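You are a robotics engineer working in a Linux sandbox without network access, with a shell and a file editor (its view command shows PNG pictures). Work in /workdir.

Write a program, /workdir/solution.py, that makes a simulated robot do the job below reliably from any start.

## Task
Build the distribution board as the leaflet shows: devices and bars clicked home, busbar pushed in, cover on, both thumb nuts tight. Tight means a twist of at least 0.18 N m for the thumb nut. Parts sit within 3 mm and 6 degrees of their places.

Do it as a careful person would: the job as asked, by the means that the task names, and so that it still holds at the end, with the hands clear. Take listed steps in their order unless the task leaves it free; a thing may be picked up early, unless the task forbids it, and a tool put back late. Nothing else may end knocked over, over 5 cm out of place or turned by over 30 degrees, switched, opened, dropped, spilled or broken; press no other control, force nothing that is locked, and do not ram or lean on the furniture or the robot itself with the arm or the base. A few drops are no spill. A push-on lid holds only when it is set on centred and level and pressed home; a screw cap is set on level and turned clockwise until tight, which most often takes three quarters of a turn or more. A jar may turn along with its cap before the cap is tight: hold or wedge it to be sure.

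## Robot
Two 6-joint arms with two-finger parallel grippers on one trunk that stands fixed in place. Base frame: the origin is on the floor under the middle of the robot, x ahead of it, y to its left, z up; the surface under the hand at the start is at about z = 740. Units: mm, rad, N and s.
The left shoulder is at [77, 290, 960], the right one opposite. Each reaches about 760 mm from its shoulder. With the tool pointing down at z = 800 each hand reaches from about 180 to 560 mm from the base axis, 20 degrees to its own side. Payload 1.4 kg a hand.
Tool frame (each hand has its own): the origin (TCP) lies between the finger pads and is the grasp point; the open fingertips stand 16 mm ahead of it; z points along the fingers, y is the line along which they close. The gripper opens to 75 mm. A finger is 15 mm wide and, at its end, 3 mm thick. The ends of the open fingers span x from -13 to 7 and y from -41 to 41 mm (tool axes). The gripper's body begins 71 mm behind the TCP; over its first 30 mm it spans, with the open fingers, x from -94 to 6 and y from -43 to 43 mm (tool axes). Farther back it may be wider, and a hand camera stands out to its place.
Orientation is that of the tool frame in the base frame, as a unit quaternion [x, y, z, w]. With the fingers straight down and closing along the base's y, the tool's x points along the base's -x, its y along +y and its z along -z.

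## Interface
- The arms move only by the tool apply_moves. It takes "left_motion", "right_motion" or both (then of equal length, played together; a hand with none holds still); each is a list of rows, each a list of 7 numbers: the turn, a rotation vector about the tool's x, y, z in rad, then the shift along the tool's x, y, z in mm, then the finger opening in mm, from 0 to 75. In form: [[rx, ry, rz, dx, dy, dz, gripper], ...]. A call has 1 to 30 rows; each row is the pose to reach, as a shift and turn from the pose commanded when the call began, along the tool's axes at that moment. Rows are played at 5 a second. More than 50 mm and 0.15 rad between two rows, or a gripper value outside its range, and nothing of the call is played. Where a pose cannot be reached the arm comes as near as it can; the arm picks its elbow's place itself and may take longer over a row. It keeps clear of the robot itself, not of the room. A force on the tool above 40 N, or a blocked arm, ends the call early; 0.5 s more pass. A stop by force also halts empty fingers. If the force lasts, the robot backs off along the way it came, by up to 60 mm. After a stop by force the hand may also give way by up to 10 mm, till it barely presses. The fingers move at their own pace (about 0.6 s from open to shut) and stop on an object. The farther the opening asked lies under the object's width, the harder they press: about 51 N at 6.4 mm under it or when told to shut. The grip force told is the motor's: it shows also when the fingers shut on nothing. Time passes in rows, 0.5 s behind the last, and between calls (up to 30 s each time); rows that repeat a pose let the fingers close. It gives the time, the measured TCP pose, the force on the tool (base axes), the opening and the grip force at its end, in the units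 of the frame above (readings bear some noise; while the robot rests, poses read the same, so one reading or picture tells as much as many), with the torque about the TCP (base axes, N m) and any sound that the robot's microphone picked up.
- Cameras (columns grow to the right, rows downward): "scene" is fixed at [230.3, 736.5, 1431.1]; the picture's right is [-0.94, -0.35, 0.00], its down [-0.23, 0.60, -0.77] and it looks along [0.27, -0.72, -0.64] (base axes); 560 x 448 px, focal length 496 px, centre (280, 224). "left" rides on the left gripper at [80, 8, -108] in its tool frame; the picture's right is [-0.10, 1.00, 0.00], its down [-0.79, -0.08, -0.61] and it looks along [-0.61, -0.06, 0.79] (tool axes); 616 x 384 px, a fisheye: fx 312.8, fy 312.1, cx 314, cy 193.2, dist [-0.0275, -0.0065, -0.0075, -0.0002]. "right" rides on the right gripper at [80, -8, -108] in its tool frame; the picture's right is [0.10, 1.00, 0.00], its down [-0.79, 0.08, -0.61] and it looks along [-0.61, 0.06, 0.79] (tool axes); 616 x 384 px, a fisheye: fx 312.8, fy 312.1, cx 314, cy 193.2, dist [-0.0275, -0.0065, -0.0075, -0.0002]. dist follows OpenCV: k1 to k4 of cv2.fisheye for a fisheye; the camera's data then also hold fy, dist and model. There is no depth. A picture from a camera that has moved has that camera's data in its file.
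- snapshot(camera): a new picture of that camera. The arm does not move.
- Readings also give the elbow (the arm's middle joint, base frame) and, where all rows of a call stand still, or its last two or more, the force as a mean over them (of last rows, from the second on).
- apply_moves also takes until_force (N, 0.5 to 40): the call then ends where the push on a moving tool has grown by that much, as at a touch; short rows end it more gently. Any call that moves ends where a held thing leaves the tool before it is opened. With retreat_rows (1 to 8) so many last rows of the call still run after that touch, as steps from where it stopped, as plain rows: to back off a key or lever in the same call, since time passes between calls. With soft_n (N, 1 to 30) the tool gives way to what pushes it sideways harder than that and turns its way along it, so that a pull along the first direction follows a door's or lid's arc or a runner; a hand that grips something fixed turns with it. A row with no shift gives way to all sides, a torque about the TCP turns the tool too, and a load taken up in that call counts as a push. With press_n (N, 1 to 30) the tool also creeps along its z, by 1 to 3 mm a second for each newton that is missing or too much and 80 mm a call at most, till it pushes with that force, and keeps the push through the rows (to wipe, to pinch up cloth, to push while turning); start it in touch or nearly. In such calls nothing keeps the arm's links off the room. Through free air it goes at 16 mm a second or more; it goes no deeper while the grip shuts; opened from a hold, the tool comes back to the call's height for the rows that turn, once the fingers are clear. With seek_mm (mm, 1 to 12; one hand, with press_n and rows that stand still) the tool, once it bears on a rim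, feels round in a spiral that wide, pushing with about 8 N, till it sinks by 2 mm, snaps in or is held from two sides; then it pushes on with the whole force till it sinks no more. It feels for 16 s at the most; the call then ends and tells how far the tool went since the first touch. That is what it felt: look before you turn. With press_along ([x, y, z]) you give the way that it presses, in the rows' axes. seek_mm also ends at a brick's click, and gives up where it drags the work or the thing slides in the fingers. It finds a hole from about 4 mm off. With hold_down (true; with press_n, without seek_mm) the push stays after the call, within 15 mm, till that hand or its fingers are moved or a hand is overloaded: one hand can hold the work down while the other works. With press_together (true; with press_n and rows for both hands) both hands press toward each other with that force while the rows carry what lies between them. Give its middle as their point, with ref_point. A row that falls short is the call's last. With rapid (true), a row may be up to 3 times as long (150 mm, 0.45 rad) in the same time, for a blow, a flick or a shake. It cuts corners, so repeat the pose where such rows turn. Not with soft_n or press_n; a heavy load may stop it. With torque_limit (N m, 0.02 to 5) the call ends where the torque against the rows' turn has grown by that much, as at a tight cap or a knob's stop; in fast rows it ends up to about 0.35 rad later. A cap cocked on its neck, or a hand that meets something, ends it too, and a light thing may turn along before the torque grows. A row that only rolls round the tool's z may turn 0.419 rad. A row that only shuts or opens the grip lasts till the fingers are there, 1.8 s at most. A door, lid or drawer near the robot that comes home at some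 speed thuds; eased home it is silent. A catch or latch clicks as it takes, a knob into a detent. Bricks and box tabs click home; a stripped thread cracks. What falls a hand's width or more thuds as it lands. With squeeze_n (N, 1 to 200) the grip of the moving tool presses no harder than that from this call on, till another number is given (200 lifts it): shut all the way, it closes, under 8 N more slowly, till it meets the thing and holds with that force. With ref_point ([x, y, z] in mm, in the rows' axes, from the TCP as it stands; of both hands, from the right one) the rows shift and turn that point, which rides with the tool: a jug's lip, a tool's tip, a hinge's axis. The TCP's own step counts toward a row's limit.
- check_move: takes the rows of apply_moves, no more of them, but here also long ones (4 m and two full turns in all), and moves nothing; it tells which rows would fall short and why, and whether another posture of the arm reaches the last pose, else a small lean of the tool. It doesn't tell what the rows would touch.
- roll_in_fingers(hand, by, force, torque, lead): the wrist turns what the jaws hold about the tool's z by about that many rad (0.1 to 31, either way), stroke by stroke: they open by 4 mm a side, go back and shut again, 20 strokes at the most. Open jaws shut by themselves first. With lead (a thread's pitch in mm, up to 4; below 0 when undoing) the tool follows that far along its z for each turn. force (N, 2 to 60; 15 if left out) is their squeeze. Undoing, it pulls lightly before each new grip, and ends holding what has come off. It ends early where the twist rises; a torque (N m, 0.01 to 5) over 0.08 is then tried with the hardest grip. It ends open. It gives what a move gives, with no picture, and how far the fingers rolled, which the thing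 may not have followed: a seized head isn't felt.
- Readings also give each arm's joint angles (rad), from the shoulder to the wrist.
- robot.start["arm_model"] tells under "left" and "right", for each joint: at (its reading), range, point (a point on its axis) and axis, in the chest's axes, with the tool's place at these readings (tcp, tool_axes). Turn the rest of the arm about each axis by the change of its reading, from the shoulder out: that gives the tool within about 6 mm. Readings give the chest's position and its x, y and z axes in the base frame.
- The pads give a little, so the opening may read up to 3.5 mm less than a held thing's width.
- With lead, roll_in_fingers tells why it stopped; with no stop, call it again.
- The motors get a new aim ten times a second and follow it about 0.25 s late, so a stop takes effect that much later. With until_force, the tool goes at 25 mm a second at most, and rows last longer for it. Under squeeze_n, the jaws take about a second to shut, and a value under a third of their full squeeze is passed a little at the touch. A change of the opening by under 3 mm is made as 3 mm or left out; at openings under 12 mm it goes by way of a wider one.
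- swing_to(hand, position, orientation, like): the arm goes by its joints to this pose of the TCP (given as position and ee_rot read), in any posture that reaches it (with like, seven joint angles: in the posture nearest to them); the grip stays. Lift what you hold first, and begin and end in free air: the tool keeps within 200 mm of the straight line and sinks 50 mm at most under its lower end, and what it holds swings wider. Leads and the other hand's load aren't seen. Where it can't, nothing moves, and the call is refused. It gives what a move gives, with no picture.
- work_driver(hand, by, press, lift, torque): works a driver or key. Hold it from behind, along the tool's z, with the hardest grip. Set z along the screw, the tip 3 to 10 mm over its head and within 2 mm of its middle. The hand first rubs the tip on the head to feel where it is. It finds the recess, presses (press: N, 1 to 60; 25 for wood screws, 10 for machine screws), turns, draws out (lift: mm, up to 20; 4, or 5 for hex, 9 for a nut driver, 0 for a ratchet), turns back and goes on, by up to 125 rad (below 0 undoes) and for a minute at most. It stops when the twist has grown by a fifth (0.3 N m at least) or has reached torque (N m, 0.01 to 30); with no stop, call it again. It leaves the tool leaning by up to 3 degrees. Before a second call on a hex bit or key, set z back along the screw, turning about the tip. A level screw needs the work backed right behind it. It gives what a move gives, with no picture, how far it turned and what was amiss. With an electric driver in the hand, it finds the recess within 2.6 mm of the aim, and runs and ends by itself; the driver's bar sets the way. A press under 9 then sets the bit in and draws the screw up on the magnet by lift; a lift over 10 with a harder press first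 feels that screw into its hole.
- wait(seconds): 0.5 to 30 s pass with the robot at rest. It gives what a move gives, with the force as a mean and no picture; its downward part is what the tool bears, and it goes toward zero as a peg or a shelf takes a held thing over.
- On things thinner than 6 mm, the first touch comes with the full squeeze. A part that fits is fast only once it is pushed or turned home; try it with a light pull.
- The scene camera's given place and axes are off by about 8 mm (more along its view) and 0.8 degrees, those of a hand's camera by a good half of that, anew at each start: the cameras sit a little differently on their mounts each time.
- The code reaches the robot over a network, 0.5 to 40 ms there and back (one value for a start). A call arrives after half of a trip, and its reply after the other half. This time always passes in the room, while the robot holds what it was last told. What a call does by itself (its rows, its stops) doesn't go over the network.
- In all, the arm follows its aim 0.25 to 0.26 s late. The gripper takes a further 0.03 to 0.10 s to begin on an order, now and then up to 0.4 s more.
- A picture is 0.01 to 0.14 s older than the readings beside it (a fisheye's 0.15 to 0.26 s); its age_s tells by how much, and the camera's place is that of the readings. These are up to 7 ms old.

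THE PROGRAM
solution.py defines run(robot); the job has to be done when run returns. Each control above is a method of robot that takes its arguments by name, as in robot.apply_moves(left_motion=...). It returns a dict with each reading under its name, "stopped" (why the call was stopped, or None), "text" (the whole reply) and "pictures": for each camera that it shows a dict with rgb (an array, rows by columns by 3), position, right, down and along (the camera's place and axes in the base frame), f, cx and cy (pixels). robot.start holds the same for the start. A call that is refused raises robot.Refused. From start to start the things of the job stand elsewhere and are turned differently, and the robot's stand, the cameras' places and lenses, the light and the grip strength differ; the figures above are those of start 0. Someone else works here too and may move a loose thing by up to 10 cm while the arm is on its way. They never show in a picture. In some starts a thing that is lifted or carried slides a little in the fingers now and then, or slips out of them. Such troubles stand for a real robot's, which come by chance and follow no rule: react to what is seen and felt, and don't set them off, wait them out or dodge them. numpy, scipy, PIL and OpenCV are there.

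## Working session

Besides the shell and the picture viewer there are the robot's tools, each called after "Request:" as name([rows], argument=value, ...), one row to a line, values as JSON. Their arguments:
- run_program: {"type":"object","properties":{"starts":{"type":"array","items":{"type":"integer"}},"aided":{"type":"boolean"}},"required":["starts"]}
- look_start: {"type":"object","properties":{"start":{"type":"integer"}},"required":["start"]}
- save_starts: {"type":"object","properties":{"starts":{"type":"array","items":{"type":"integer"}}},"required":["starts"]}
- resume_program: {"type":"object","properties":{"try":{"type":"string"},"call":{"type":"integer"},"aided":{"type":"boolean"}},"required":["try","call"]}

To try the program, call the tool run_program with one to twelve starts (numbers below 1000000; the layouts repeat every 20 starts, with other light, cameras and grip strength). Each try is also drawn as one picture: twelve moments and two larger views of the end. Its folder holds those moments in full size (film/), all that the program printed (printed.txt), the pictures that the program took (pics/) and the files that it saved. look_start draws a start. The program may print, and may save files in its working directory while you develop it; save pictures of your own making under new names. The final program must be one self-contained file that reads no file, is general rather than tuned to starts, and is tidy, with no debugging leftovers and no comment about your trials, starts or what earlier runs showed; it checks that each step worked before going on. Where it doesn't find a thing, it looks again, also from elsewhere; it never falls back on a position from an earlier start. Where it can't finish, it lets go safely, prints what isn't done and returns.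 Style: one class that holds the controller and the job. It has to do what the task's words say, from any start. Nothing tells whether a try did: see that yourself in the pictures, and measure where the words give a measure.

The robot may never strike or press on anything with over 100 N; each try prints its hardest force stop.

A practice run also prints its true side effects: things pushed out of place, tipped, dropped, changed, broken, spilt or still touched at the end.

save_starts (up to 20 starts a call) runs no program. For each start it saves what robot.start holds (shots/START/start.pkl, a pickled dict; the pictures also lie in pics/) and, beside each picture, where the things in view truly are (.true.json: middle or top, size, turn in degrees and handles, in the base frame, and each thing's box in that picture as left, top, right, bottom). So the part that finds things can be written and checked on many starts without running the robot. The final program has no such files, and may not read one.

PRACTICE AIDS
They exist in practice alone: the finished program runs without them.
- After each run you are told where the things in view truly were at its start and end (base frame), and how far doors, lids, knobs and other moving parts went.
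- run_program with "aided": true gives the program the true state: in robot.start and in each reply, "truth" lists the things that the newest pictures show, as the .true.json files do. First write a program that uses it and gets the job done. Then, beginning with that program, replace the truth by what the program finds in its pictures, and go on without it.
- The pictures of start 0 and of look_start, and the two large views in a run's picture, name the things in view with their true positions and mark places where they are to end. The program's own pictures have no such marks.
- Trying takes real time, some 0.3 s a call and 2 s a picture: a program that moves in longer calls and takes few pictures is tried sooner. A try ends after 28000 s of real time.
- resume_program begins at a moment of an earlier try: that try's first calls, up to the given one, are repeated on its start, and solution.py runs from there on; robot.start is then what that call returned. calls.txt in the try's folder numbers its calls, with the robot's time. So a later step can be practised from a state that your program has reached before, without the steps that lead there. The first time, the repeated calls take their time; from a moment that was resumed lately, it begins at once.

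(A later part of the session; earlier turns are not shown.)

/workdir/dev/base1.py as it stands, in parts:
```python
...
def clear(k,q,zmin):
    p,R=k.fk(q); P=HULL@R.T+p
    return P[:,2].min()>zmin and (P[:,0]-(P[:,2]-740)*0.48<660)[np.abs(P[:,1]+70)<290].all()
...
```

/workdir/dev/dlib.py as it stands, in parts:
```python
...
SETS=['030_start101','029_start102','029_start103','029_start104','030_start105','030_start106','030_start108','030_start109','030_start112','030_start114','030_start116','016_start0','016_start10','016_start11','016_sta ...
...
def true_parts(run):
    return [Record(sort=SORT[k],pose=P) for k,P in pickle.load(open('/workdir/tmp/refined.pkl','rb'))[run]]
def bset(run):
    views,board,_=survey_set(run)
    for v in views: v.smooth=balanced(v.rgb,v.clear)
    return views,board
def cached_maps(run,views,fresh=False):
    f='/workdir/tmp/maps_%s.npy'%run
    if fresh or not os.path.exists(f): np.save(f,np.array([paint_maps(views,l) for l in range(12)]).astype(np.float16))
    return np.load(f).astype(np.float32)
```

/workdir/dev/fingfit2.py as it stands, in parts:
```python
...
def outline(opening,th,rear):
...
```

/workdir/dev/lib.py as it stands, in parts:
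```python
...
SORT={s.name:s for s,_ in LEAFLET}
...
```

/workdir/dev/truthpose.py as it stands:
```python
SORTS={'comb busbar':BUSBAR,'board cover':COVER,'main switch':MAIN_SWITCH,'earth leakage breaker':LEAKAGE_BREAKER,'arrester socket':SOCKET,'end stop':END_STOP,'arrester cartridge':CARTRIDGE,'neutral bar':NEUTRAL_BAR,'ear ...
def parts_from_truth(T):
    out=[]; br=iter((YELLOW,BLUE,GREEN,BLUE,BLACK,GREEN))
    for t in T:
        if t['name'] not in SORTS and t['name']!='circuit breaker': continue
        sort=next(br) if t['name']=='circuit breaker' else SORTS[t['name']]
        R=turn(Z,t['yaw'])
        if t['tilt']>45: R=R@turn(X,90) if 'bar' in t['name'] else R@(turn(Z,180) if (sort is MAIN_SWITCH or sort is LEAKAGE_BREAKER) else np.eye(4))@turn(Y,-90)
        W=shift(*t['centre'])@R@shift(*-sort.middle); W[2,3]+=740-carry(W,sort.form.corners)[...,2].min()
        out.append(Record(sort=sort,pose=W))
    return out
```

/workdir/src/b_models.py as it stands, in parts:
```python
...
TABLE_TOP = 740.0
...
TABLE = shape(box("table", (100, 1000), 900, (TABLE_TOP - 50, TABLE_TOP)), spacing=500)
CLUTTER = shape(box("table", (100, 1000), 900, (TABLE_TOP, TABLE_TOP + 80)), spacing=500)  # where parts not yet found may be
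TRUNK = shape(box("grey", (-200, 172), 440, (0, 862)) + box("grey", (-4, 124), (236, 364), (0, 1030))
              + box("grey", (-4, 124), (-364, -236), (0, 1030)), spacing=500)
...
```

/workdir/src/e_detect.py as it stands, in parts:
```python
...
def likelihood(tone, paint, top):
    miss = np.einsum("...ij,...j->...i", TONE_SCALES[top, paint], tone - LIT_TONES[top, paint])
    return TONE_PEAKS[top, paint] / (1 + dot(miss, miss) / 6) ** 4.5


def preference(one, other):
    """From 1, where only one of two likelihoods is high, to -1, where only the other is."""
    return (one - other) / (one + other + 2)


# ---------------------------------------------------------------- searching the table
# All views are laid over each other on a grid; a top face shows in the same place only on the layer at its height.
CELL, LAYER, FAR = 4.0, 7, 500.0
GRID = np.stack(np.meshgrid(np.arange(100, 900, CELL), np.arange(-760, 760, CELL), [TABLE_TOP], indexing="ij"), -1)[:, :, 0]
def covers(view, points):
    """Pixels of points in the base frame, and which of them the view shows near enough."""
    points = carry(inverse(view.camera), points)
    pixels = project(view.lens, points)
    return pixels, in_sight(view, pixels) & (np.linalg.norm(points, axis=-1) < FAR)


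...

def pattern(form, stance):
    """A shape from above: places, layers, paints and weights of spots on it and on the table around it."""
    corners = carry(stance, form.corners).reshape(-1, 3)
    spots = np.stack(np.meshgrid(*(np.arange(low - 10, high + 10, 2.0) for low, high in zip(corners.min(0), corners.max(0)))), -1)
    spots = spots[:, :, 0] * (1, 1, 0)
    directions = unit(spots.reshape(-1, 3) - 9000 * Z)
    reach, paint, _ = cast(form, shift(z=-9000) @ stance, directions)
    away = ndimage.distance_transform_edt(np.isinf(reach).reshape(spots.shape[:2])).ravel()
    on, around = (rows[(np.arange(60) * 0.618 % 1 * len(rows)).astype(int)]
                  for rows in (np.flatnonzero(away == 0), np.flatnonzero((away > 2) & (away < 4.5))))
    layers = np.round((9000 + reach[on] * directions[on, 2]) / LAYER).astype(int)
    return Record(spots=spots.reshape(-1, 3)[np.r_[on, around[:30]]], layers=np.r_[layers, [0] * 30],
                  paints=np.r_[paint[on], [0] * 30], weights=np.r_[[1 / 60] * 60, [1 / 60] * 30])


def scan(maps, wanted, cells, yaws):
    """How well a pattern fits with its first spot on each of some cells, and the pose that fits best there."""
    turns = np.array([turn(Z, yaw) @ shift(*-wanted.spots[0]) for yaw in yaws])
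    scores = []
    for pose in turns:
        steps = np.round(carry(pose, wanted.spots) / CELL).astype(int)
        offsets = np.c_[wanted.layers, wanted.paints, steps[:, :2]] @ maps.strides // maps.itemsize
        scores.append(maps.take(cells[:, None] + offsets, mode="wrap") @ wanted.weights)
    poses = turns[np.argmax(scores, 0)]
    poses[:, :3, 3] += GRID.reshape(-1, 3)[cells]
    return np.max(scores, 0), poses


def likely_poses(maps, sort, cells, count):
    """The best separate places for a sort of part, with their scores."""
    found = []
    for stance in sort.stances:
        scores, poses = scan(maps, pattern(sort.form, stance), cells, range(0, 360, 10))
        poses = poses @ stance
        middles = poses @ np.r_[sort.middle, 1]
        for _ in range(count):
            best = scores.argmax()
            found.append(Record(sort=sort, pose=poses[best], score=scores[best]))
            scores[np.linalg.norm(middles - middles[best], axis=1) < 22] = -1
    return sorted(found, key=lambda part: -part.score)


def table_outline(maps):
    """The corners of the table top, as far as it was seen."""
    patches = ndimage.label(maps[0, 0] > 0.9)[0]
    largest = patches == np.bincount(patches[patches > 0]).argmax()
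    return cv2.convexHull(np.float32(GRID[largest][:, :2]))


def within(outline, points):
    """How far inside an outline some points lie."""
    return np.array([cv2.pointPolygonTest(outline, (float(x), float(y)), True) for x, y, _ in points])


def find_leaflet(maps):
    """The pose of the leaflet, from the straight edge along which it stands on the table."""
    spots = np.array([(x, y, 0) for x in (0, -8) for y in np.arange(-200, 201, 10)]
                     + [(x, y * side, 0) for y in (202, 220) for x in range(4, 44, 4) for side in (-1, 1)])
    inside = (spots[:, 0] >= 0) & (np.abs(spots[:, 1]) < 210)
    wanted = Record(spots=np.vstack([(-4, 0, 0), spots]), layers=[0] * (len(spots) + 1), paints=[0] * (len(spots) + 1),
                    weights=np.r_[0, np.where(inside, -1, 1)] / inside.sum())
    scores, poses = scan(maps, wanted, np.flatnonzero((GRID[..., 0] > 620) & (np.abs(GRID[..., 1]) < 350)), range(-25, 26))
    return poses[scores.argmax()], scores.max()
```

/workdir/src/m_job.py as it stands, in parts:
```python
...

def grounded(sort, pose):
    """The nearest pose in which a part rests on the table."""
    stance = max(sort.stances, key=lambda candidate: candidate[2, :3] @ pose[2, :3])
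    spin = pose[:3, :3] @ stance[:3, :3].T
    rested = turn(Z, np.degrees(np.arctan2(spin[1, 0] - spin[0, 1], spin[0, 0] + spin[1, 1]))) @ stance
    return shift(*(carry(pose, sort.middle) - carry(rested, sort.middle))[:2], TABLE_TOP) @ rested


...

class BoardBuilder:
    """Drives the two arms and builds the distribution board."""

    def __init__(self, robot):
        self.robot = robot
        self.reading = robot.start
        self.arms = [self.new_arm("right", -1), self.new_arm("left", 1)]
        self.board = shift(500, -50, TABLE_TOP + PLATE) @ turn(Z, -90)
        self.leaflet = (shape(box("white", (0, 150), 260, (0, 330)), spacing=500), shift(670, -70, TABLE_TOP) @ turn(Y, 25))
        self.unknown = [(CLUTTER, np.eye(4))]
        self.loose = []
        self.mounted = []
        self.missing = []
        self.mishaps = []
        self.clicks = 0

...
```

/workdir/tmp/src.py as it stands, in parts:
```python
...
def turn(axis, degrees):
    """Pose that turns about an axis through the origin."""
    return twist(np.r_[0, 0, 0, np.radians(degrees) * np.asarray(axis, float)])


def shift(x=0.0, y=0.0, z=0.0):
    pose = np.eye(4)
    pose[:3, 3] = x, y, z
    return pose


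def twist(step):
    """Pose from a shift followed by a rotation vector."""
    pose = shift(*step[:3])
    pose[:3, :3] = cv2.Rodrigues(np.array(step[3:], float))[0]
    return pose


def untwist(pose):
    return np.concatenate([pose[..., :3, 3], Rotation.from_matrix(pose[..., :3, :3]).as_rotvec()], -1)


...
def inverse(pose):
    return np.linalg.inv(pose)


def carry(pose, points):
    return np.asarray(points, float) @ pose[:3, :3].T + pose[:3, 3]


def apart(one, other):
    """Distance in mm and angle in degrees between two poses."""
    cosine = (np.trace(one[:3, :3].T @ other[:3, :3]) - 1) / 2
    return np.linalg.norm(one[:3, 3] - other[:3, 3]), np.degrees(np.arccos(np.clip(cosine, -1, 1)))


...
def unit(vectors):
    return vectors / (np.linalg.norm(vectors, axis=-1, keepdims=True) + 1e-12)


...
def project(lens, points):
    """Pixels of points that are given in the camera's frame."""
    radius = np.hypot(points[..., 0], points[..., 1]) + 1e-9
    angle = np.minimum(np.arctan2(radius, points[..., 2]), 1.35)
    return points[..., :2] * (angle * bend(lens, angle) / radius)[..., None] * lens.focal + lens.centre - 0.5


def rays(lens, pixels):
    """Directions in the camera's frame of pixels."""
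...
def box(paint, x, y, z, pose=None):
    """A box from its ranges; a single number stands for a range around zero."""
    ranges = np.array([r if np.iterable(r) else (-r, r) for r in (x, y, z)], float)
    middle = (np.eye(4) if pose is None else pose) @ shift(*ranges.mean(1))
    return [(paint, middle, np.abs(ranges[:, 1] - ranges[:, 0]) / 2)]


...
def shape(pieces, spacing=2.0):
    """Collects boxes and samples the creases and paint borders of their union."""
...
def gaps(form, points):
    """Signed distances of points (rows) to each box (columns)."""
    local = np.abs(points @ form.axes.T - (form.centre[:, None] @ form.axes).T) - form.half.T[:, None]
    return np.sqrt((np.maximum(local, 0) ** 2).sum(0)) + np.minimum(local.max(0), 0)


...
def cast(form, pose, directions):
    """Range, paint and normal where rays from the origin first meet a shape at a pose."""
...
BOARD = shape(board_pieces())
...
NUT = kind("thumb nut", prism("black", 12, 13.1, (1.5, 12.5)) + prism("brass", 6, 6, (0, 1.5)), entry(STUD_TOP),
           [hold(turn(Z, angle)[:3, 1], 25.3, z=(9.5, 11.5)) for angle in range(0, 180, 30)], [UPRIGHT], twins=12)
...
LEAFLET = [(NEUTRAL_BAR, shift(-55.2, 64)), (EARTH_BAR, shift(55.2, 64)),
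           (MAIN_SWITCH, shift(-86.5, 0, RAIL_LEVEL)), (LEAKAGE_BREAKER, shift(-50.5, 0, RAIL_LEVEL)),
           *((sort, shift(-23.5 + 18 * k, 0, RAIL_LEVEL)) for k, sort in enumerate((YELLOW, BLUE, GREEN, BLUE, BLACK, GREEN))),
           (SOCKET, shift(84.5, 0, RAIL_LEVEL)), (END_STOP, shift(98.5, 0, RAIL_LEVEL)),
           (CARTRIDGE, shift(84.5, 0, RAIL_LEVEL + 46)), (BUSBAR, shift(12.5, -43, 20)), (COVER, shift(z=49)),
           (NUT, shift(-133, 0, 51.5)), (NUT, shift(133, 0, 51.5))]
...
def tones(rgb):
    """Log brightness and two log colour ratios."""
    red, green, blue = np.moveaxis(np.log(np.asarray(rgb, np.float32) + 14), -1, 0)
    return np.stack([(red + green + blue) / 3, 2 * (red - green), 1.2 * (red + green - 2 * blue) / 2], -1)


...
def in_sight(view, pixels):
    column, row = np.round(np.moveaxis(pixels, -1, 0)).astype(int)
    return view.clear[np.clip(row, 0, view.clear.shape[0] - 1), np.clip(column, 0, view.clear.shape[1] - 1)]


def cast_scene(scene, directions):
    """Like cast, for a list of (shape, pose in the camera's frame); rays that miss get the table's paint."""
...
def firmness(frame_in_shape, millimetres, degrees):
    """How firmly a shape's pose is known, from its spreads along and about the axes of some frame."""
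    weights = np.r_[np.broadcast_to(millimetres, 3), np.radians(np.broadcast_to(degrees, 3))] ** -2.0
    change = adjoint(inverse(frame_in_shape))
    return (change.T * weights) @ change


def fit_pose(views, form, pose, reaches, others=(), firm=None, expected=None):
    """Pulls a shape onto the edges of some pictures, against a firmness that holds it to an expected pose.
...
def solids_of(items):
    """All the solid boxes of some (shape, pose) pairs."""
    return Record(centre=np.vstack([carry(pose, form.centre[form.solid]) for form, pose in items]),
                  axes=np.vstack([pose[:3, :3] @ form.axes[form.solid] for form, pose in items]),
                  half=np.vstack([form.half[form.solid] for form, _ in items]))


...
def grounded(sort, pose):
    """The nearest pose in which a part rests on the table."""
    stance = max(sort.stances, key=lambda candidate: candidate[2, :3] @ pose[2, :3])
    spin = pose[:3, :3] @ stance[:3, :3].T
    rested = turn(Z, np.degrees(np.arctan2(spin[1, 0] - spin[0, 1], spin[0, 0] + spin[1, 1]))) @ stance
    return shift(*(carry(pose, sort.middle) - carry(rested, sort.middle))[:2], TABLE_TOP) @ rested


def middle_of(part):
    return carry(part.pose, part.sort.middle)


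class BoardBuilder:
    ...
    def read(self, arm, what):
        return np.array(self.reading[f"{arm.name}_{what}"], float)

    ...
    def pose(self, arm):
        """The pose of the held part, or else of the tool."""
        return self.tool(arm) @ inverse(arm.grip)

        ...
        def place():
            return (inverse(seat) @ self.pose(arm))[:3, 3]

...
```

```bash
cd /workdir && python - <<'E'
p='/workdir/src/e_detect.py'; s=open(p).read()
s=s.replace("""    return Record(spots=spots.reshape(-1, 3)[np.r_[on, around[:30]]], layers=np.r_[layers, [0] * 30],
                  paints=np.r_[paint[on], [0] * 30], weights=np.r_[[1 / 60] * 60, [1 / 60] * 30])
""","""    weights = np.bincount(paint[on])[paint[on]] ** -0.5
    return Record(spots=spots.reshape(-1, 3)[np.r_[on, around[:30]]], layers=np.r_[layers, [0] * 30],
                  paints=np.r_[paint[on], [0] * 30], weights=np.r_[weights / weights.sum(), [1 / 60] * 30])
""")
s+='''

# ---------------------------------------------------------------- weighing a guess


def views_of(views, point, count):
    """The nearest views that show a point."""
    showing = [view for view in views if covers(view, point)[1]]
    return sorted(showing, key=lambda view: np.linalg.norm(view.camera[:3, 3] - point))[:count]


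def colour_gain(view, form, pose, others, stride=1):
    """The area (mm2) in which a view shows a shape's paints rather than what lies behind it, less the area
    where it is the other way round; and the whole area in which the shape should show."""
    into = inverse(view.camera)
    corners = project(view.lens, carry(into @ pose, form.corners.reshape(-1, 3)))
    ranges = (np.arange(max(low, 0), min(high + 1, size), stride)
              for low, high, size in zip(corners.min(0).astype(int), corners.max(0), view.lens.size))
    pixels = np.stack(np.meshgrid(*ranges), -1).reshape(-1, 2).astype(int)
    pixels = pixels[in_sight(view, pixels)]
    directions = rays(view.lens, pixels)
    reach, paint, normal = cast(form, into @ pose, directions)
    hit = np.isfinite(reach)
    behind, backdrop, facing, _ = cast_scene([(other, into @ place) for other, place in others], directions[hit])
    tone, up = tones(view.smooth[pixels[hit, 1], pixels[hit, 0]]), view.camera[2, :3]
    area = (reach[hit] < behind + 2) * (stride * reach[hit] / view.lens.focal[0]) ** 2
    return area @ preference(likelihood(tone, paint[hit], (normal[hit] @ up > 0.7) * 1),
                             likelihood(tone, backdrop, (facing @ up > 0.7) * 1)), area.sum()
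'''
open(p,'w').write(s)
E
cat > /tmp/m.py <<'E'
exec(open('/workdir/dev/dlib.py').read())
import time
def level_firm(sort,pose,mm=15,deg=10): return firmness(inverse(pose)@shift(*carry(pose,sort.middle)),(mm,mm,1.5),(0.3,0.3,deg))
def examine(c,views,others):
    vs=views_of(views,middle_of(c),6); firm=level_firm(c.sort,c.pose,6,6)
    fits=[fit_pose([v],c.sort.form,c.pose,(8,5,3,2),others,firm,c.pose) for v in vs]
    g=np.array([colour_gain(v,c.sort.form,f.pose,others) for v,f in zip(vs,fits)])
    step=np.median([untwist(inverse(c.pose)@f.pose) for f in fits],0)
    return Record(sort=c.sort,pose=grounded(c.sort,c.pose@twist(step)),gain=g[:,0].mean(),share=g[:,0].sum()/(g[:,1].sum()+1),edges=np.mean([f.score for f in fits]),n=len(vs))
def overlap(a,b):
    if np.linalg.norm(middle_of(a)-middle_of(b))>220: return False
    return min(gaps(p.sort.form,carry(inverse(p.pose)@q.pose,q.sort.form.points[::5])).min() for p,q in ((a,b),(b,a)))<-2.5
for run in [SETS[int(k)] for k in sys.argv[1:]]:
    views,board=bset(run); t=time.time(); T=true_parts(run)
    maps=cached_maps(run,views); t1=time.time()
    out=table_outline(maps); leaf,ls=find_leaflet(maps)
    G=GRID.reshape(-1,3); ok=(maps[0,0].ravel()<0.8)&(G[:,0]<800)&(np.abs(G[:,1])<620)
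    L=carry(inverse(board),G); ok&=~((np.abs(L[:,0])<150)&(np.abs(L[:,1])<85)); L=carry(inverse(leaf),G); ok&=~((np.abs(L[:,1])<210)&(L[:,0]>0))
    cells=np.flatnonzero(ok); cells=cells[within(out,G[cells])>8]
    known=[(BOARD,board),(shape(box('white',(0,2),210,(0,330)),500),leaf@turn(Y,25.7))]
    wanted=[s for s,_ in LEAFLET]; pool=[c for sort in SORT.values() for c in likely_poses(maps,sort,cells,8)]
    for c in pool:
        vs=views_of(views,middle_of(c),4); c.gain=np.mean([colour_gain(v,c.sort.form,c.pose,known,3)[0] for v in vs]) if vs else -1
    pool=sorted([c for c in pool if c.gain>0],key=lambda c:-c.gain); print(run,len(pool),'%.1f'%(time.time()-t1)); found=[]
    for it in range(40):
        if not pool: break
        rivals=[c for c in pool if c.gain>0.5*pool[0].gain and (c is pool[0] or overlap(c,pool[0]))][:6]
        others=known+[(p.sort.form,p.pose) for p in found]
        F=sorted([examine(c,views,others) for c in rivals],key=lambda c:-c.gain); b=F[0]
        tp=min(T,key=lambda p:np.linalg.norm(middle_of(p)-middle_of(b))); d=np.linalg.norm(middle_of(tp)-middle_of(b)); ang=min(apart(tp.pose@w,b.pose)[1] for w in tp.sort.twins)
        good=b.edges>0.3 and b.share>0.3
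        print('  %-22s'%b.sort.name,middle_of(b)[:2].round(),'g %.0f share %.2f edges %.2f n%d'%(b.gain,b.share,b.edges,b.n),'OK' if tp.sort is b.sort and d<6 and ang<8 else '?? %s %.0f %.0f'%(tp.sort.name,d,ang),'' if good else 'REJECT',['%s %.0f %.2f'%(f.sort.name[:5],f.gain,f.edges) for f in F[1:2]])
        if good:
            found.append(b); wanted.pop([s is b.sort for s in wanted].index(True)); pool=[c for c in pool if any(c.sort is s for s in wanted) and not overlap(c,b)]
        else: pool=[c for c in pool if not any(c is r for r in rivals)]
    print('missing',[s.name for s in wanted],'%.0f s'%(time.time()-t1))
E
python /tmp/m.py 4 8
```

```text
030_start105 146 2.6
  cover                  [ 531. -506.] g 18240 share 0.93 edges 0.67 n4 OK  []
  earth leakage breaker  [335. 375.] g 4665 share 0.94 edges 0.68 n6 OK  ['earth 3760 0.22']
  main switch            [261. 237.] g 3976 share 0.88 edges 0.70 n6 OK  ['arres 2929 0.26']
  yellow breaker         [334. 375.] g -135 share -0.22 edges 0.44 n6 ?? earth leakage breaker 8 0 REJECT []
  blue breaker           [335. 375.] g -157 share -0.23 edges 0.50 n6 ?? earth leakage breaker 8 0 REJECT []
  green breaker          [335. 375.] g -144 share -0.23 edges 0.51 n6 ?? earth leakage breaker 8 0 REJECT []
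  green breaker          [372. 159.] g 1884 share 0.75 edges 0.65 n6 OK  []
  green breaker          [372. 159.] g 40 share 0.02 edges 0.66 n6 OK REJECT []
  yellow breaker         [542. 315.] g 1890 share 0.79 edges 0.60 n6 OK  []
  blue breaker           [492. 115.] g 2712 share 0.87 edges 0.67 n6 OK  []
  blue breaker           [492. 115.] g 34 share 0.01 edges 0.65 n6 OK REJECT []
  busbar                 [ 584. -532.] g -387 share -0.20 edges 0.09 n4 ?? cover 61 179 REJECT []
  blue breaker           [372. 159.] g -436 share -0.18 edges 0.62 n6 ?? green breaker 0 1 REJECT []
  end stop               [ 294. -392.] g 1425 share 0.90 edges 0.50 n6 OK  []
  busbar                 [ 319. -201.] g 1943 share 0.86 edges 0.63 n6 OK  []
  blue breaker           [541. 315.] g -387 share -0.17 edges 0.33 n6 ?? yellow breaker 2 0 REJECT []
  green breaker          [542. 315.] g -386 share -0.17 edges 0.44 n6 ?? yellow breaker 1 0 REJECT []
  green breaker          [619. 196.] g 2144 share 0.73 edges 0.53 n6 OK  []
  arrester socket        [735. 168.] g 1088 share 0.54 edges 0.19 n5 ?? green breaker 119 174 REJECT ['arres 460 0.15']
  earth bar              [629. 274.] g 822 share 0.67 edges 0.57 n5 OK  []
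  blue breaker           [527. 180.] g 449 share 0.20 edges 0.13 n6 ?? blue breaker 31 143 REJECT ['blue  333 0.13']
  neutral bar            [631.  96.] g 758 share 0.71 edges 0.65 n6 OK  []
  arrester cartridge     [312. -91.] g 747 share 0.66 edges 0.59 n6 OK  []
  arrester socket        [713. 140.] g 319 share 0.17 edges 0.20 n5 ?? neutral bar 93 178 REJECT []
  arrester socket        [ 799. -234.] g 999 share 0.97 edges 0.08 n5 ?? arrester socket 126 116 REJECT []
  thumb nut              [ 517. -316.] g 341 share 0.63 edges 0.60 n6 ?? thumb nut 163 5  []
  thumb nut              [ 517. -316.] g 13 share 0.02 edges 0.54 n6 ?? thumb nut 163 5 REJECT []
  thumb nut              [591. 195.] g -82 share -0.61 edges 0.10 n5 ?? green breaker 41 179 REJECT []
  thumb nut              [ 624. -193.] g 337 share 0.62 edges 0.60 n6 OK  []
  arrester socket        [ 711. -243.] g 552 share 0.40 edges 0.18 n6 ?? arrester socket 83 137 REJECT []
  black breaker          [728. 148.] g 70 share 0.04 edges 0.15 n5 ?? neutral bar 110 132 REJECT ['black 9 0.13']
missing ['blue breaker', 'black breaker', 'arrester socket'] 7 s
030_start112 151 2.3
  cover                  [ 640. -457.] g 16007 share 0.93 edges 0.66 n5 OK  ['cover 11684 0.51']
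  main switch            [667. 175.] g 3569 share 0.88 edges 0.63 n6 OK  ['main  3551 0.60']
  arrester socket        [ 375. -175.] g 3180 share 0.96 edges 0.67 n6 ?? arrester socket 1 180  ['arres 3178 0.67']
  blue breaker           [339. 201.] g 1736 share 0.75 edges 0.65 n6 OK  []
  blue breaker           [340. 201.] g 88 share 0.04 edges 0.61 n6 OK REJECT []
  busbar                 [643. -17.] g 2101 share 0.92 edges 0.78 n6 OK  []
  earth leakage breaker  [ 722. -443.] g -840 share -0.18 edges 0.05 n5 ?? cover 83 90 REJECT []
  yellow breaker         [431. 285.] g 2014 share 0.77 edges 0.62 n6 OK  []
  green breaker          [629.  86.] g 1497 share 0.67 edges 0.62 n6 OK  []
  green breaker          [629.  86.] g 45 share 0.02 edges 0.58 n6 OK REJECT []
  earth leakage breaker  [556. 156.] g 1660 share 0.40 edges 0.14 n6 ?? earth leakage breaker 25 150 REJECT ['blue  1540 0.15']
  end stop               [ 649. -264.] g 1249 share 0.87 edges 0.39 n6 OK  []
  blue breaker           [493.  90.] g 2441 share 0.85 edges 0.67 n6 OK  ['earth 1547 0.14']
  earth leakage breaker  [841.  62.] g 858 share 0.72 edges 0.05 n5 ?? main switch 207 180 REJECT ['earth 845 0.04']
  arrester cartridge     [369. -87.] g 853 share 0.78 edges 0.63 n6 ?? arrester cartridge 0 179  []
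  neutral bar            [ 636. -175.] g 865 share 0.72 edges 0.65 n6 OK  []
  earth bar              [305. -37.] g 740 share 0.68 edges 0.62 n6 OK  []
  earth leakage breaker  [ 804. -335.] g 1187 share 0.46 edges 0.08 n5 ?? end stop 173 70 REJECT []
  thumb nut              [408. 189.] g 352 share 0.65 edges 0.19 n6 ?? black breaker 42 92 REJECT []
  thumb nut              [ 584. -317.] g 382 share 0.70 edges 0.59 n6 OK  []
  thumb nut              [ 584. -317.] g 2 share 0.00 edges 0.56 n6 OK REJECT []
  black breaker          [756.  59.] g 283 share 0.23 edges 0.15 n6 ?? green breaker 131 174 REJECT []
  thumb nut              [ 478. -291.] g 403 share 0.72 edges 0.56 n6 ?? thumb nut 109 7  []
  green breaker          [435. 133.] g 396 share 0.16 edges 0.13 n6 ?? green breaker 16 65 REJECT []
  black breaker          [ 740. -307.] g 128 share 0.09 edges 0.16 n6 ?? end stop 102 70 REJECT []
missing ['earth leakage breaker', 'black breaker', 'green breaker'] 7 s
```

```bash
cd /workdir && python - <<'E'
p='/workdir/src/e_detect.py'; s=open(p).read()
s=s[:s.index("def pattern(")]+'''def pattern(form, stance):
    """A shape from above: places, layers, paints and weights of spots on it and on the table around it.
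    The first spot lies deepest inside its outline."""
    corners = carry(stance, form.corners)[..., :2].reshape(-1, 2)
    xs, ys = np.meshgrid(*(np.arange(low - 10, high + 10, 2.0) for low, high in zip(corners.min(0), corners.max(0))))
    spots = np.c_[xs.ravel(), ys.ravel(), np.zeros(xs.size)]
    directions = unit(spots - 9000 * Z)
    reach, paint, _ = cast(form, shift(z=-9000) @ stance, directions)
    inside, outside = (ndimage.distance_transform_edt(mask.reshape(xs.shape)).ravel() for mask in (reach < np.inf, reach == np.inf))
    on, around = (rows[(np.arange(count) * 0.618 % 1 * len(rows)).astype(int)]
                  for rows, count in ((np.flatnonzero(inside), 60), (np.flatnonzero((outside > 2) & (outside < 4.5)), 30)))
    on[0] = inside.argmax()
    layers = np.round((9000 + reach[on] * directions[on, 2]) / LAYER).astype(int)
    weights = np.bincount(paint[on])[paint[on]] ** -0.5
    return Record(spots=spots[np.r_[on, around]], layers=np.r_[layers, [0] * 30], paints=np.r_[paint[on], [0] * 30],
                  weights=np.r_[weights / weights.sum(), [1 / 60] * 30])


'''+s[s.index("def scan("):]
s+='''

def clash(form, pose, other, place):
    """Whether two shapes take up the same room."""
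    if apart(pose, place)[0] > 500:
        return False
    return any(gaps(outer, carry(step, (inner.corners + inner.centre[:, None]).reshape(-1, 3) / 2)).min() < -1
               for inner, outer, step in ((form, other, inverse(place) @ pose), (other, form, inverse(pose) @ place)))
'''
open(p,'w').write(s)
s=open('/tmp/m.py').read()
s=s[:s.index("def overlap")]+'''def overlap(a,b): return clash(a.sort.form,a.pose,b.sort.form,b.pose)
for run in [SETS[int(k)] for k in sys.argv[1:]]:
    views,board=bset(run); t=time.time(); T=true_parts(run)
    maps=cached_maps(run,views); t1=time.time()
    out=table_outline(maps); leaf,ls=find_leaflet(maps)
    G=GRID.reshape(-1,3); ok=(maps[0,0].ravel()<0.8)&(G[:,0]<800)&(np.abs(G[:,1])<620)
    cells=np.flatnonzero(ok); cells=cells[within(out,G[cells])>8]
    known=[(BOARD,board),(shape(box('white',(0,2),210,(0,330),turn(Y,25.7))+box('white',(3,200),210,(0,10)),500),leaf)]
    wanted=[s for s,_ in LEAFLET]; found=[]; txt=[]; worst=[9,9]; bestbad=0
    for count in (6,12,24):
      if not wanted: break
      others=known+[(p.sort.form,p.pose) for p in found]
      free=cells[gaps(solids_of(others),G[cells]+6*Z).min(1)>5]
      pool=[c for sort in SORT.values() if any(sort is s for s in wanted) for c in likely_poses(maps,sort,free,count)]
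      pool=[c for c in pool if not any(clash(c.sort.form,c.pose,*o) for o in others)]
      for c in pool:
        vs=views_of(views,middle_of(c),4); g=np.array([colour_gain(v,c.sort.form,c.pose,others,3) for v in vs]).reshape(-1,2); c.gain=g[:,0].sum()/(len(vs)+.1); c.share=g[:,0].sum()/(g[:,1].sum()+1)
      pool=sorted([c for c in pool if c.share>0.15],key=lambda c:-c.gain); txt.append('[pool %d]'%len(pool))
      while pool:
        rivals=[c for c in pool if c.gain>0.5*pool[0].gain and overlap(c,pool[0])][:6] or pool[:1]
        others=known+[(p.sort.form,p.pose) for p in found]
        F=sorted([examine(c,views,others) for c in rivals],key=lambda c:-c.gain*(c.edges>0.28)); b=F[0]
        tp=min(T,key=lambda p:np.linalg.norm(middle_of(p)-middle_of(b))); d=np.linalg.norm(middle_of(tp)-middle_of(b)); ang=min(apart(tp.pose@w,b.pose)[1] for w in tp.sort.twins)
        good=b.edges>0.28 and b.share>0.4; right=tp.sort is b.sort and d<6 and ang<8
        if (good!=right and not (good and b.sort is NUT and d>20)) or (good and (b.edges<0.4 or b.share<0.55)) or (not good and b.edges>0.22 and b.share>0.3):
            txt.append('\\n  %-22s'%b.sort.name+' %s g %.0f share %.2f edges %.2f n%d '%(middle_of(b)[:2].round(),b.gain,b.share,b.edges,b.n)+('OK' if right else '?? %s %.0f %.0f'%(tp.sort.name,d,ang))+('' if good else ' REJECT'))
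        if good:
            found.append(b); wanted.pop([s is b.sort for s in wanted].index(True)); pool=[c for c in pool if any(c.sort is s for s in wanted) and not overlap(c,b)]
        else: pool=[c for c in pool if not any(c is r for r in rivals)]
    print(run,'missing',[s.name for s in wanted],'%.0f s'%(time.time()-t1),*txt,flush=True)
'''
open('/tmp/m.py','w').write(s)
E
(python /tmp/m.py 0 1 2 3 4 5 6 > /tmp/o1 &  python /tmp/m.py 7 8 9 10 11 12 13 14 > /tmp/o2; wait); cat /tmp/o1 /tmp/o2
```

```text
030_start101 missing [] 7 s [pool 82] 
  arrester socket        [327.  89.] g 3474 share 0.94 edges 0.67 n6 ?? arrester socket 1 180 
  blue breaker           [341. 332.] g 1081 share 0.42 edges 0.68 n6 OK 
  arrester cartridge     [ 250. -188.] g 667 share 0.59 edges 0.62 n6 ?? arrester cartridge 2 180 
  thumb nut              [ 321. -246.] g 319 share 0.61 edges 0.53 n6 ?? thumb nut 0 14 [pool 1]
029_start102 missing ['earth leakage breaker'] 19 s [pool 95] 
  arrester socket        [299. -26.] g 3305 share 0.96 edges 0.65 n6 ?? arrester socket 1 180 
  end stop               [385. -42.] g 1273 share 0.84 edges 0.36 n6 OK 
  neutral bar            [ 706. -266.] g 581 share 0.54 edges 0.55 n6 OK 
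  thumb nut              [ 622. -194.] g 288 share 0.54 edges 0.56 n6 OK [pool 15] 
  earth leakage breaker  [647. 183.] g 3127 share 0.76 edges 0.22 n6 ?? earth leakage breaker 10 107 REJECT [pool 21] 
  earth leakage breaker  [647. 183.] g 3127 share 0.76 edges 0.22 n6 ?? earth leakage breaker 10 107 REJECT
029_start103 missing [] 7 s [pool 103] 
  arrester socket        [317. -94.] g 3002 share 0.97 edges 0.66 n6 ?? arrester socket 2 180 
  arrester cartridge     [ 350. -303.] g 1016 share 0.87 edges 0.39 n6 ?? arrester cartridge 1 89 
  thumb nut              [ 369. -223.] g 362 share 0.67 edges 0.54 n6 ?? thumb nut 1 12 [pool 1]
029_start104 missing [] 10 s [pool 109] 
  blue breaker           [336. 225.] g 1588 share 0.62 edges 0.49 n6 ?? black breaker 1 0 [pool 6] 
  thumb nut              [ 574. -236.] g 364 share 0.77 edges 0.48 n6 ?? thumb nut 1 13 [pool 1] 
  black breaker          [611. 130.] g 863 share 0.43 edges 0.41 n6 ?? blue breaker 3 180
030_start105 missing ['arrester socket'] 7 s [pool 100] 
  green breaker          [ 710. -328.] g 2335 share 0.61 edges 0.30 n6 ?? arrester socket 6 3 [pool 1] [pool 4]
030_start106 missing [] 8 s [pool 85] 
  arrester socket        [313.  26.] g 3282 share 0.92 edges 0.56 n6 ?? arrester socket 2 180 
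  thumb nut              [ 502. -268.] g 270 share 0.49 edges 0.61 n6 ?? neutral bar 103 118 
  thumb nut              [ 682. -298.] g 317 share 0.57 edges 0.61 n6 ?? thumb nut 1 10 [pool 1] 
  black breaker          [367. 265.] g 1582 share 0.59 edges 0.45 n6 ?? black breaker 1 179
030_start108 missing [] 7 s [pool 118] 
  arrester cartridge     [297.   4.] g 894 share 0.80 edges 0.35 n6 ?? arrester cartridge 0 96
030_start109 missing ['arrester cartridge'] 7 s [pool 72] 
  arrester socket        [326.  40.] g 3426 share 0.96 edges 0.68 n6 ?? arrester socket 1 180 
  thumb nut              [ 317. -130.] g 321 share 0.58 edges 0.56 n6 ?? thumb nut 1 9 [pool 1] [pool 1]
030_start112 missing [] 8 s [pool 91] 
  arrester socket        [ 375. -175.] g 3180 share 0.96 edges 0.67 n6 ?? arrester socket 2 180 
  end stop               [ 649. -264.] g 1287 share 0.88 edges 0.39 n6 OK [pool 5]
030_start114 missing [] 7 s [pool 106] 
  arrester cartridge     [ 460. -254.] g 732 share 0.64 edges 0.38 n6 ?? arrester cartridge 1 86 
  thumb nut              [275. -95.] g 339 share 0.62 edges 0.57 n6 ?? thumb nut 0 11
030_start116 missing ['yellow breaker'] 7 s [pool 108] 
  green breaker          [504. 295.] g 1307 share 0.51 edges 0.67 n6 OK 
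  thumb nut              [ 488. -352.] g 281 share 0.51 edges 0.62 n6 ?? thumb nut 1 11 
  thumb nut              [ 334. -157.] g 299 share 0.54 edges 0.57 n6 ?? arrester cartridge 109 90 [pool 2] 
  black breaker          [385. 305.] g 1050 share 0.45 edges 0.48 n6 ?? black breaker 2 180 [pool 0]
016_start0 missing [] 11 s [pool 73] 
  cover                  [ 586. -427.] g 12951 share 0.84 edges 0.50 n5 ?? cover 7 0 
  arrester socket        [ 338. -411.] g 3030 share 0.96 edges 0.71 n4 ?? arrester socket 2 180 
  earth bar              [619. 146.] g 529 share 0.46 edges 0.43 n6 OK 
  thumb nut              [ 383. -253.] g 329 share 0.61 edges 0.61 n6 ?? thumb nut 1 12 
  thumb nut              [ 647. -295.] g 250 share 0.47 edges 0.53 n6 ?? neutral bar 104 97 [pool 8]
016_start10 missing [] 10 s [pool 68] 
  arrester cartridge     [ 527. -261.] g 1001 share 0.91 edges 0.71 n6 ?? arrester cartridge 2 179 
  neutral bar            [ 343. -333.] g 537 share 0.53 edges 0.50 n5 OK 
  thumb nut              [356. -13.] g 308 share 0.57 edges 0.52 n6 ?? thumb nut 0 8 
  thumb nut              [ 653. -274.] g 252 share 0.51 edges 0.52 n6 ?? arrester cartridge 127 111 [pool 1] [pool 1]
016_start11 missing [] 6 s [pool 80] 
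  blue breaker           [371. 208.] g 1338 share 0.54 edges 0.60 n4 OK [pool 3] 
  black breaker          [481. 215.] g 1471 share 0.73 edges 0.43 n4 ?? black breaker 5 178
016_start13 missing [] 7 s [pool 95] 
  arrester cartridge     [ 296. -242.] g 784 share 0.78 edges 0.46 n6 ?? arrester cartridge 2 91 [pool 4]
```

```bash
cd /workdir && python - <<'E'
p='/workdir/src/e_detect.py'; s=open(p).read()
s=s.replace('''def preference(one, other):
    """From 1, where only one of two likelihoods is high, to -1, where only the other is."""
    return (one - other) / (one + other + 2)


''','')
a=s.index("def likely_poses"); b=s.index("def table_outline")
s=s[:a]+'''def likely_parts(maps, sort, cells, count):
    """For each stance and each quarter of the turns, some separate places where a sort of part fits best."""
    for stance in sort.stances:
        wanted = pattern(sort.form, stance)
        for first in range(0, 360 // min(len(sort.twins), 4) if stance[2, 2] > 0.9 else 360, 90):
            scores, poses = scan(maps, wanted, cells, range(first, first + 90, 10))
            middles = poses @ stance @ np.r_[sort.middle, 1]
            for _ in range(count):
                best = scores.argmax()
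                if scores[best] > 0.5:
                    yield Record(sort=sort, pose=poses[best] @ stance)
                scores[np.linalg.norm(middles - middles[best], axis=1) < 22] = 0


'''+s[b:]
s=s.replace("return poses[scores.argmax()], scores.max()","return poses[scores.argmax()]")
a=s.index("def colour_gain"); b=s.index("def clash")
s=s[:a]+'''def colour_gain(view, form, pose, others, stride=1):
    """How much better a shape explains a view's colours than what lies behind it, and the area in which it shows.
    Each square millimetre adds about 1 to the gain where the paint is right, and -1 where the table shows."""
    into = inverse(view.camera)
    corners = project(view.lens, carry(into @ pose, form.corners.reshape(-1, 3)))
    ranges = (np.arange(max(low, 0), min(high + 1, size), stride)
              for low, high, size in zip(corners.min(0).astype(int), corners.max(0), view.lens.size))
    pixels = np.stack(np.meshgrid(*ranges), -1).reshape(-1, 2).astype(int)
    pixels = pixels[in_sight(view, pixels)]
    directions = rays(view.lens, pixels)
    reach, paint, normal = cast(form, into @ pose, directions)
    hit = np.isfinite(reach)
    behind, backdrop, facing, _ = cast_scene([(other, into @ place) for other, place in others], directions[hit])
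    tone, up = tones(view.smooth[pixels[hit, 1], pixels[hit, 0]]), view.camera[2, :3]
    area = (reach[hit] < behind + 2) * (stride * reach[hit] / view.lens.focal[0]) ** 2
    own, rival = likelihood(tone, paint[hit], (normal[hit] @ up > 0.7) * 1), likelihood(tone, backdrop, (facing @ up > 0.7) * 1)
    return np.array([area @ np.log((own + 2) / (rival + 2)) / 4.5, area.sum()])


def grounded(sort, pose):
    """The nearest pose in which a part rests on the table."""
    stance = max(sort.stances, key=lambda candidate: candidate[2, :3] @ pose[2, :3])
    spin = pose[:3, :3] @ stance[:3, :3].T
    rested = turn(Z, np.degrees(np.arctan2(spin[1, 0] - spin[0, 1], spin[0, 0] + spin[1, 1]))) @ stance
    return shift(*(carry(pose, sort.middle) - carry(rested, sort.middle))[:2], TABLE_TOP) @ rested


def middle_of(part):
    return carry(part.pose, part.sort.middle)


def on_table(sort, pose, millimetres, degrees):
    """The firmness of a part that may be elsewhere on the table but stays level with it."""
    return firmness(inverse(pose) @ shift(*carry(pose, sort.middle)), (millimetres, millimetres, 1.5), (0.3, 0.3, degrees))


def glance(guess, views, others):
    """A quick measure of how well a guess explains the colours in some views."""
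    gains = [colour_gain(view, guess.sort.form, guess.pose, others, 3) for view in views_of(views, middle_of(guess), 4)]
    guess.gain, area = sum(gains, np.zeros(2)) / (len(gains) + 0.1)
    return guess.gain / (area + 1)


def examine(guess, views, others):
    """Fits a guess to each view that shows it. Gives a part with the shares of its colours and edges that were found."""
    sort, views = guess.sort, views_of(views, middle_of(guess), 7)
    fits = [fit_pose([view], sort.form, guess.pose, (8, 5, 3, 2), others, on_table(sort, guess.pose, 6, 6), guess.pose) for view in views]
    gain, area = np.mean([colour_gain(view, sort.form, fit.pose, others) for view, fit in zip(views, fits)], 0)
    step = np.median([untwist(inverse(guess.pose) @ fit.pose) for fit in fits], 0)
    return Record(sort=sort, pose=grounded(sort, guess.pose @ twist(step)), gain=gain, colours=gain / (area + 1),
                  edges=np.average([fit.score for fit in fits], weights=[fit.count for fit in fits]),
                  sights=[(view, fit.pose) for view, fit in zip(views, fits)])


'''+s[b:]
s+='''

def detect(views, maps, cells, wanted, known):
    """Finds parts of the wanted sorts among known things: the largest first, each against the rivals for its place."""
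    found, wanted = [], list(wanted)
    for count in (3, 6, 12):
        others = known + [(part.sort.form, part.pose) for part in found]
        free = cells[gaps(solids_of(others), GRID.reshape(-1, 3)[cells] + 6 * Z).min(1) > 5]
        guesses = [guess for sort in {sort.name: sort for sort in wanted}.values() for guess in likely_parts(maps, sort, free, count)
                   if not any(clash(sort.form, guess.pose, *other) for other in others) and glance(guess, views, others) > 0.15]
        guesses.sort(key=lambda guess: -guess.gain)
        while guesses:
            first = guesses[0]
            rivals = [guess for guess in guesses if guess is first or guess.gain > 0.5 * first.gain
                      and clash(guess.sort.form, guess.pose, first.sort.form, first.pose)][:8]
            best = max((examine(guess, views, others) for guess in rivals), key=lambda part: part.gain * part.edges)
            best = examine(best, views, others)
            guesses = [guess for guess in guesses if not any(guess is rival for rival in rivals)]
            SEEN.append(best)  # dev
            if best.edges > 0.3 and best.colours > 0.35:
                found.append(best)
                others.append((best.sort.form, best.pose))
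                wanted.pop([sort is best.sort for sort in wanted].index(True))
                guesses = [guess for guess in guesses if any(sort is guess.sort for sort in wanted)
                           and not clash(guess.sort.form, guess.pose, *others[-1])]
    return found
SEEN = []  # dev
'''
open(p,'w').write(s)
p='/workdir/src/m_job.py'; s=open(p).read()
a=s.index("def grounded("); b=s.index("class BoardBuilder")
s=s[:a]+s[b:]
s=s.replace('self.leaflet = (shape(box("white", (0, 150), 260, (0, 330)), spacing=500), shift(670, -70, TABLE_TOP) @ turn(Y, 25))','self.leaflet = (LEAFLET_STAND, shift(665, -50, TABLE_TOP))')
open(p,'w').write(s)
p='/workdir/src/b_models.py'; s=open(p).read()
s=s.replace('CLUTTER = shape(box("table", (100, 1000), 900, (TABLE_TOP, TABLE_TOP + 80)), spacing=500)  # where parts not yet found may be\n','CLUTTER = shape(box("table", (100, 1000), 900, (0, TABLE_TOP + 80)), spacing=500)  # where parts not yet found may be\nLEAFLET_STAND = shape(box("white", (0, 150), 212, (0, 330), turn(Y, 25.7)), spacing=500)\n')
open(p,'w').write(s)
E
cat > dev/dettest.py <<'E'
exec(open('/workdir/dev/dlib.py').read())
import time
for run in [SETS[int(k)] for k in sys.argv[1:]]:
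    views,board=bset(run); T=true_parts(run)
    maps=cached_maps(run,views); t1=time.time(); SEEN.clear()
    out=table_outline(maps); leaf=find_leaflet(maps)
    G=GRID.reshape(-1,3); cells=np.flatnonzero(maps[0,0].ravel()<0.8); cells=cells[within(out,G[cells])>8]
    known=[(BOARD,board),(LEAFLET_STAND,leaf)]
    found=detect(views,maps,cells,[s for s,_ in LEAFLET],known); txt=[]
    for b in SEEN:
        tp=min(T,key=lambda p:np.linalg.norm(middle_of(p)-middle_of(b))); d=np.linalg.norm(middle_of(tp)-middle_of(b)); ang=min(apart(tp.pose@w,b.pose)[1] for w in tp.sort.twins)
        good=any(b is f for f in found); right=b.sort is NUT and b.edges>0.45 or tp.sort is b.sort and d<8 and ang<8
        if good!=right or (good and (b.edges<0.4 or b.colours<0.45)) or (not good and b.edges>0.22 and b.colours>0.25):
            txt.append('\n  %-22s'%b.sort.name+' %s g %.0f col %.2f edges %.2f n%d '%(middle_of(b)[:2].round(),b.gain,b.colours,b.edges,len(b.sights))+('OK' if right else '?? %s %.0f %.0f'%(tp.sort.name,d,ang))+('' if good else ' REJECT'))
    print(run,len(found),len(SEEN),'%.0f s'%(time.time()-t1),*txt,flush=True)
    pickle.dump([(p.sort.name,p.pose,[(v.n,P) for v,P in p.sights]) for p in found],open('/workdir/tmp/found_%s.pkl'%run,'wb'))
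E
cat > dev/dt.sh <<'E'
cd /workdir; (python dev/dettest.py 0 1 2 3 4 5 6 > /tmp/o1 2>&1 &  python dev/dettest.py 7 8 9 10 11 12 13 14 > /tmp/o2 2>&1; wait); cat /tmp/o1 /tmp/o2
E
sh dev/dt.sh
```

```text
030_start101 16 19 24 s 
  blue breaker           [340. 332.] g 1028 col 0.38 edges 0.68 n7 OK 
  arrester cartridge     [ 251. -187.] g 368 col 0.33 edges 0.62 n7 OK REJECT 
  earth bar              [399. 205.] g 485 col 0.41 edges 0.61 n7 OK 
  arrester cartridge     [ 251. -187.] g 368 col 0.33 edges 0.62 n7 OK REJECT 
  arrester cartridge     [ 251. -187.] g 368 col 0.33 edges 0.62 n7 OK REJECT
029_start102 15 22 26 s 
  arrester socket        [299. -26.] g 3429 col 0.98 edges 0.64 n7 ?? arrester socket 1 180 
  end stop               [386. -42.] g 897 col 0.60 edges 0.40 n7 OK 
  arrester cartridge     [ 521. -268.] g 472 col 0.44 edges 0.69 n7 OK 
  earth bar              [219. 148.] g 386 col 0.34 edges 0.51 n7 OK REJECT 
  neutral bar            [ 706. -266.] g 329 col 0.31 edges 0.57 n7 OK REJECT 
  thumb nut              [414. 278.] g 265 col 0.50 edges 0.23 n7 ?? black breaker 42 82 REJECT 
  earth bar              [219. 148.] g 386 col 0.34 edges 0.51 n7 OK REJECT 
  neutral bar            [ 706. -266.] g 329 col 0.31 edges 0.57 n7 OK REJECT 
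  thumb nut              [ 623. -194.] g 242 col 0.45 edges 0.55 n7 OK 
  earth bar              [219. 148.] g 386 col 0.34 edges 0.51 n7 OK REJECT 
  neutral bar            [ 706. -266.] g 329 col 0.31 edges 0.57 n7 OK REJECT
029_start103 17 17 19 s 
  earth bar              [648. 145.] g 419 col 0.39 edges 0.50 n7 OK
029_start104 17 17 21 s 
  arrester socket        [ 272. -143.] g 3342 col 0.98 edges 0.64 n7 ?? arrester socket 1 180 
  earth bar              [624. 237.] g 421 col 0.42 edges 0.59 n7 OK 
  neutral bar            [ 659. -282.] g 417 col 0.38 edges 0.54 n7 OK
030_start105 17 17 22 s 
  earth bar              [629. 274.] g 490 col 0.40 edges 0.58 n5 OK 
  arrester cartridge     [312. -90.] g 451 col 0.40 edges 0.63 n7 OK
030_start106 17 17 21 s 
  earth bar              [469. 184.] g 420 col 0.40 edges 0.66 n7 OK
030_start108 17 17 21 s 
  earth bar              [612.   1.] g 435 col 0.40 edges 0.61 n7 OK
030_start109 17 17 20 s 
  earth bar              [655. 314.] g 439 col 0.40 edges 0.62 n6 OK 
  arrester cartridge     [ 742. -285.] g 398 col 0.39 edges 0.67 n6 ?? arrester cartridge 1 179
030_start112 17 17 21 s 
  arrester socket        [ 375. -175.] g 3280 col 0.96 edges 0.67 n7 ?? arrester socket 1 180 
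  earth bar              [305. -37.] g 472 col 0.43 edges 0.62 n7 OK
030_start114 15 28 25 s 
  neutral bar            [ 315. -156.] g 410 col 0.35 edges 0.61 n7 OK REJECT 
  earth bar              [385.  78.] g 406 col 0.34 edges 0.58 n7 OK REJECT 
  arrester cartridge     [ 460. -254.] g 395 col 0.35 edges 0.67 n7 OK 
  neutral bar            [ 315. -156.] g 410 col 0.35 edges 0.61 n7 OK REJECT 
  earth bar              [385.  78.] g 406 col 0.34 edges 0.58 n7 OK REJECT 
  neutral bar            [ 315. -156.] g 410 col 0.35 edges 0.61 n7 OK REJECT 
  earth bar              [385.  78.] g 406 col 0.34 edges 0.58 n7 OK REJECT
030_start116 16 16 21 s 
  arrester socket        [ 597. -228.] g 2489 col 0.83 edges 0.71 n7 ?? arrester socket 2 180 
  end stop               [ 217. -119.] g 565 col 0.42 edges 0.60 n7 OK 
  earth bar              [376.  11.] g 518 col 0.43 edges 0.63 n7 OK 
  arrester cartridge     [368. -54.] g 442 col 0.40 edges 0.68 n7 OK 
  black breaker          [385. 305.] g 1119 col 0.46 edges 0.50 n7 ?? black breaker 2 180 
  yellow breaker         [605. 186.] g 1319 col 0.42 edges 0.33 n7 ?? blue breaker 3 0
016_start0 16 19 20 s 
  arrester socket        [ 338. -411.] g 3014 col 0.96 edges 0.71 n4 ?? arrester socket 2 180 
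  earth bar              [619. 145.] g 320 col 0.35 edges 0.57 n7 OK REJECT 
  earth bar              [619. 145.] g 320 col 0.35 edges 0.57 n7 OK REJECT 
  earth bar              [619. 145.] g 320 col 0.35 edges 0.57 n7 OK REJECT
016_start10 15 18 20 s 
  arrester cartridge     [ 527. -261.] g 663 col 0.61 edges 0.70 n7 ?? arrester cartridge 2 179 
  neutral bar            [ 342. -334.] g 343 col 0.34 edges 0.55 n4 OK REJECT 
  neutral bar            [ 342. -334.] g 343 col 0.34 edges 0.55 n4 OK REJECT 
  neutral bar            [ 342. -334.] g 343 col 0.34 edges 0.55 n4 OK REJECT
016_start11 17 17 19 s 
  earth bar              [297. 119.] g 434 col 0.41 edges 0.57 n7 OK
016_start13 17 17 13 s 
  earth bar              [608. 309.] g 284 col 0.39 edges 0.55 n7 OK
```

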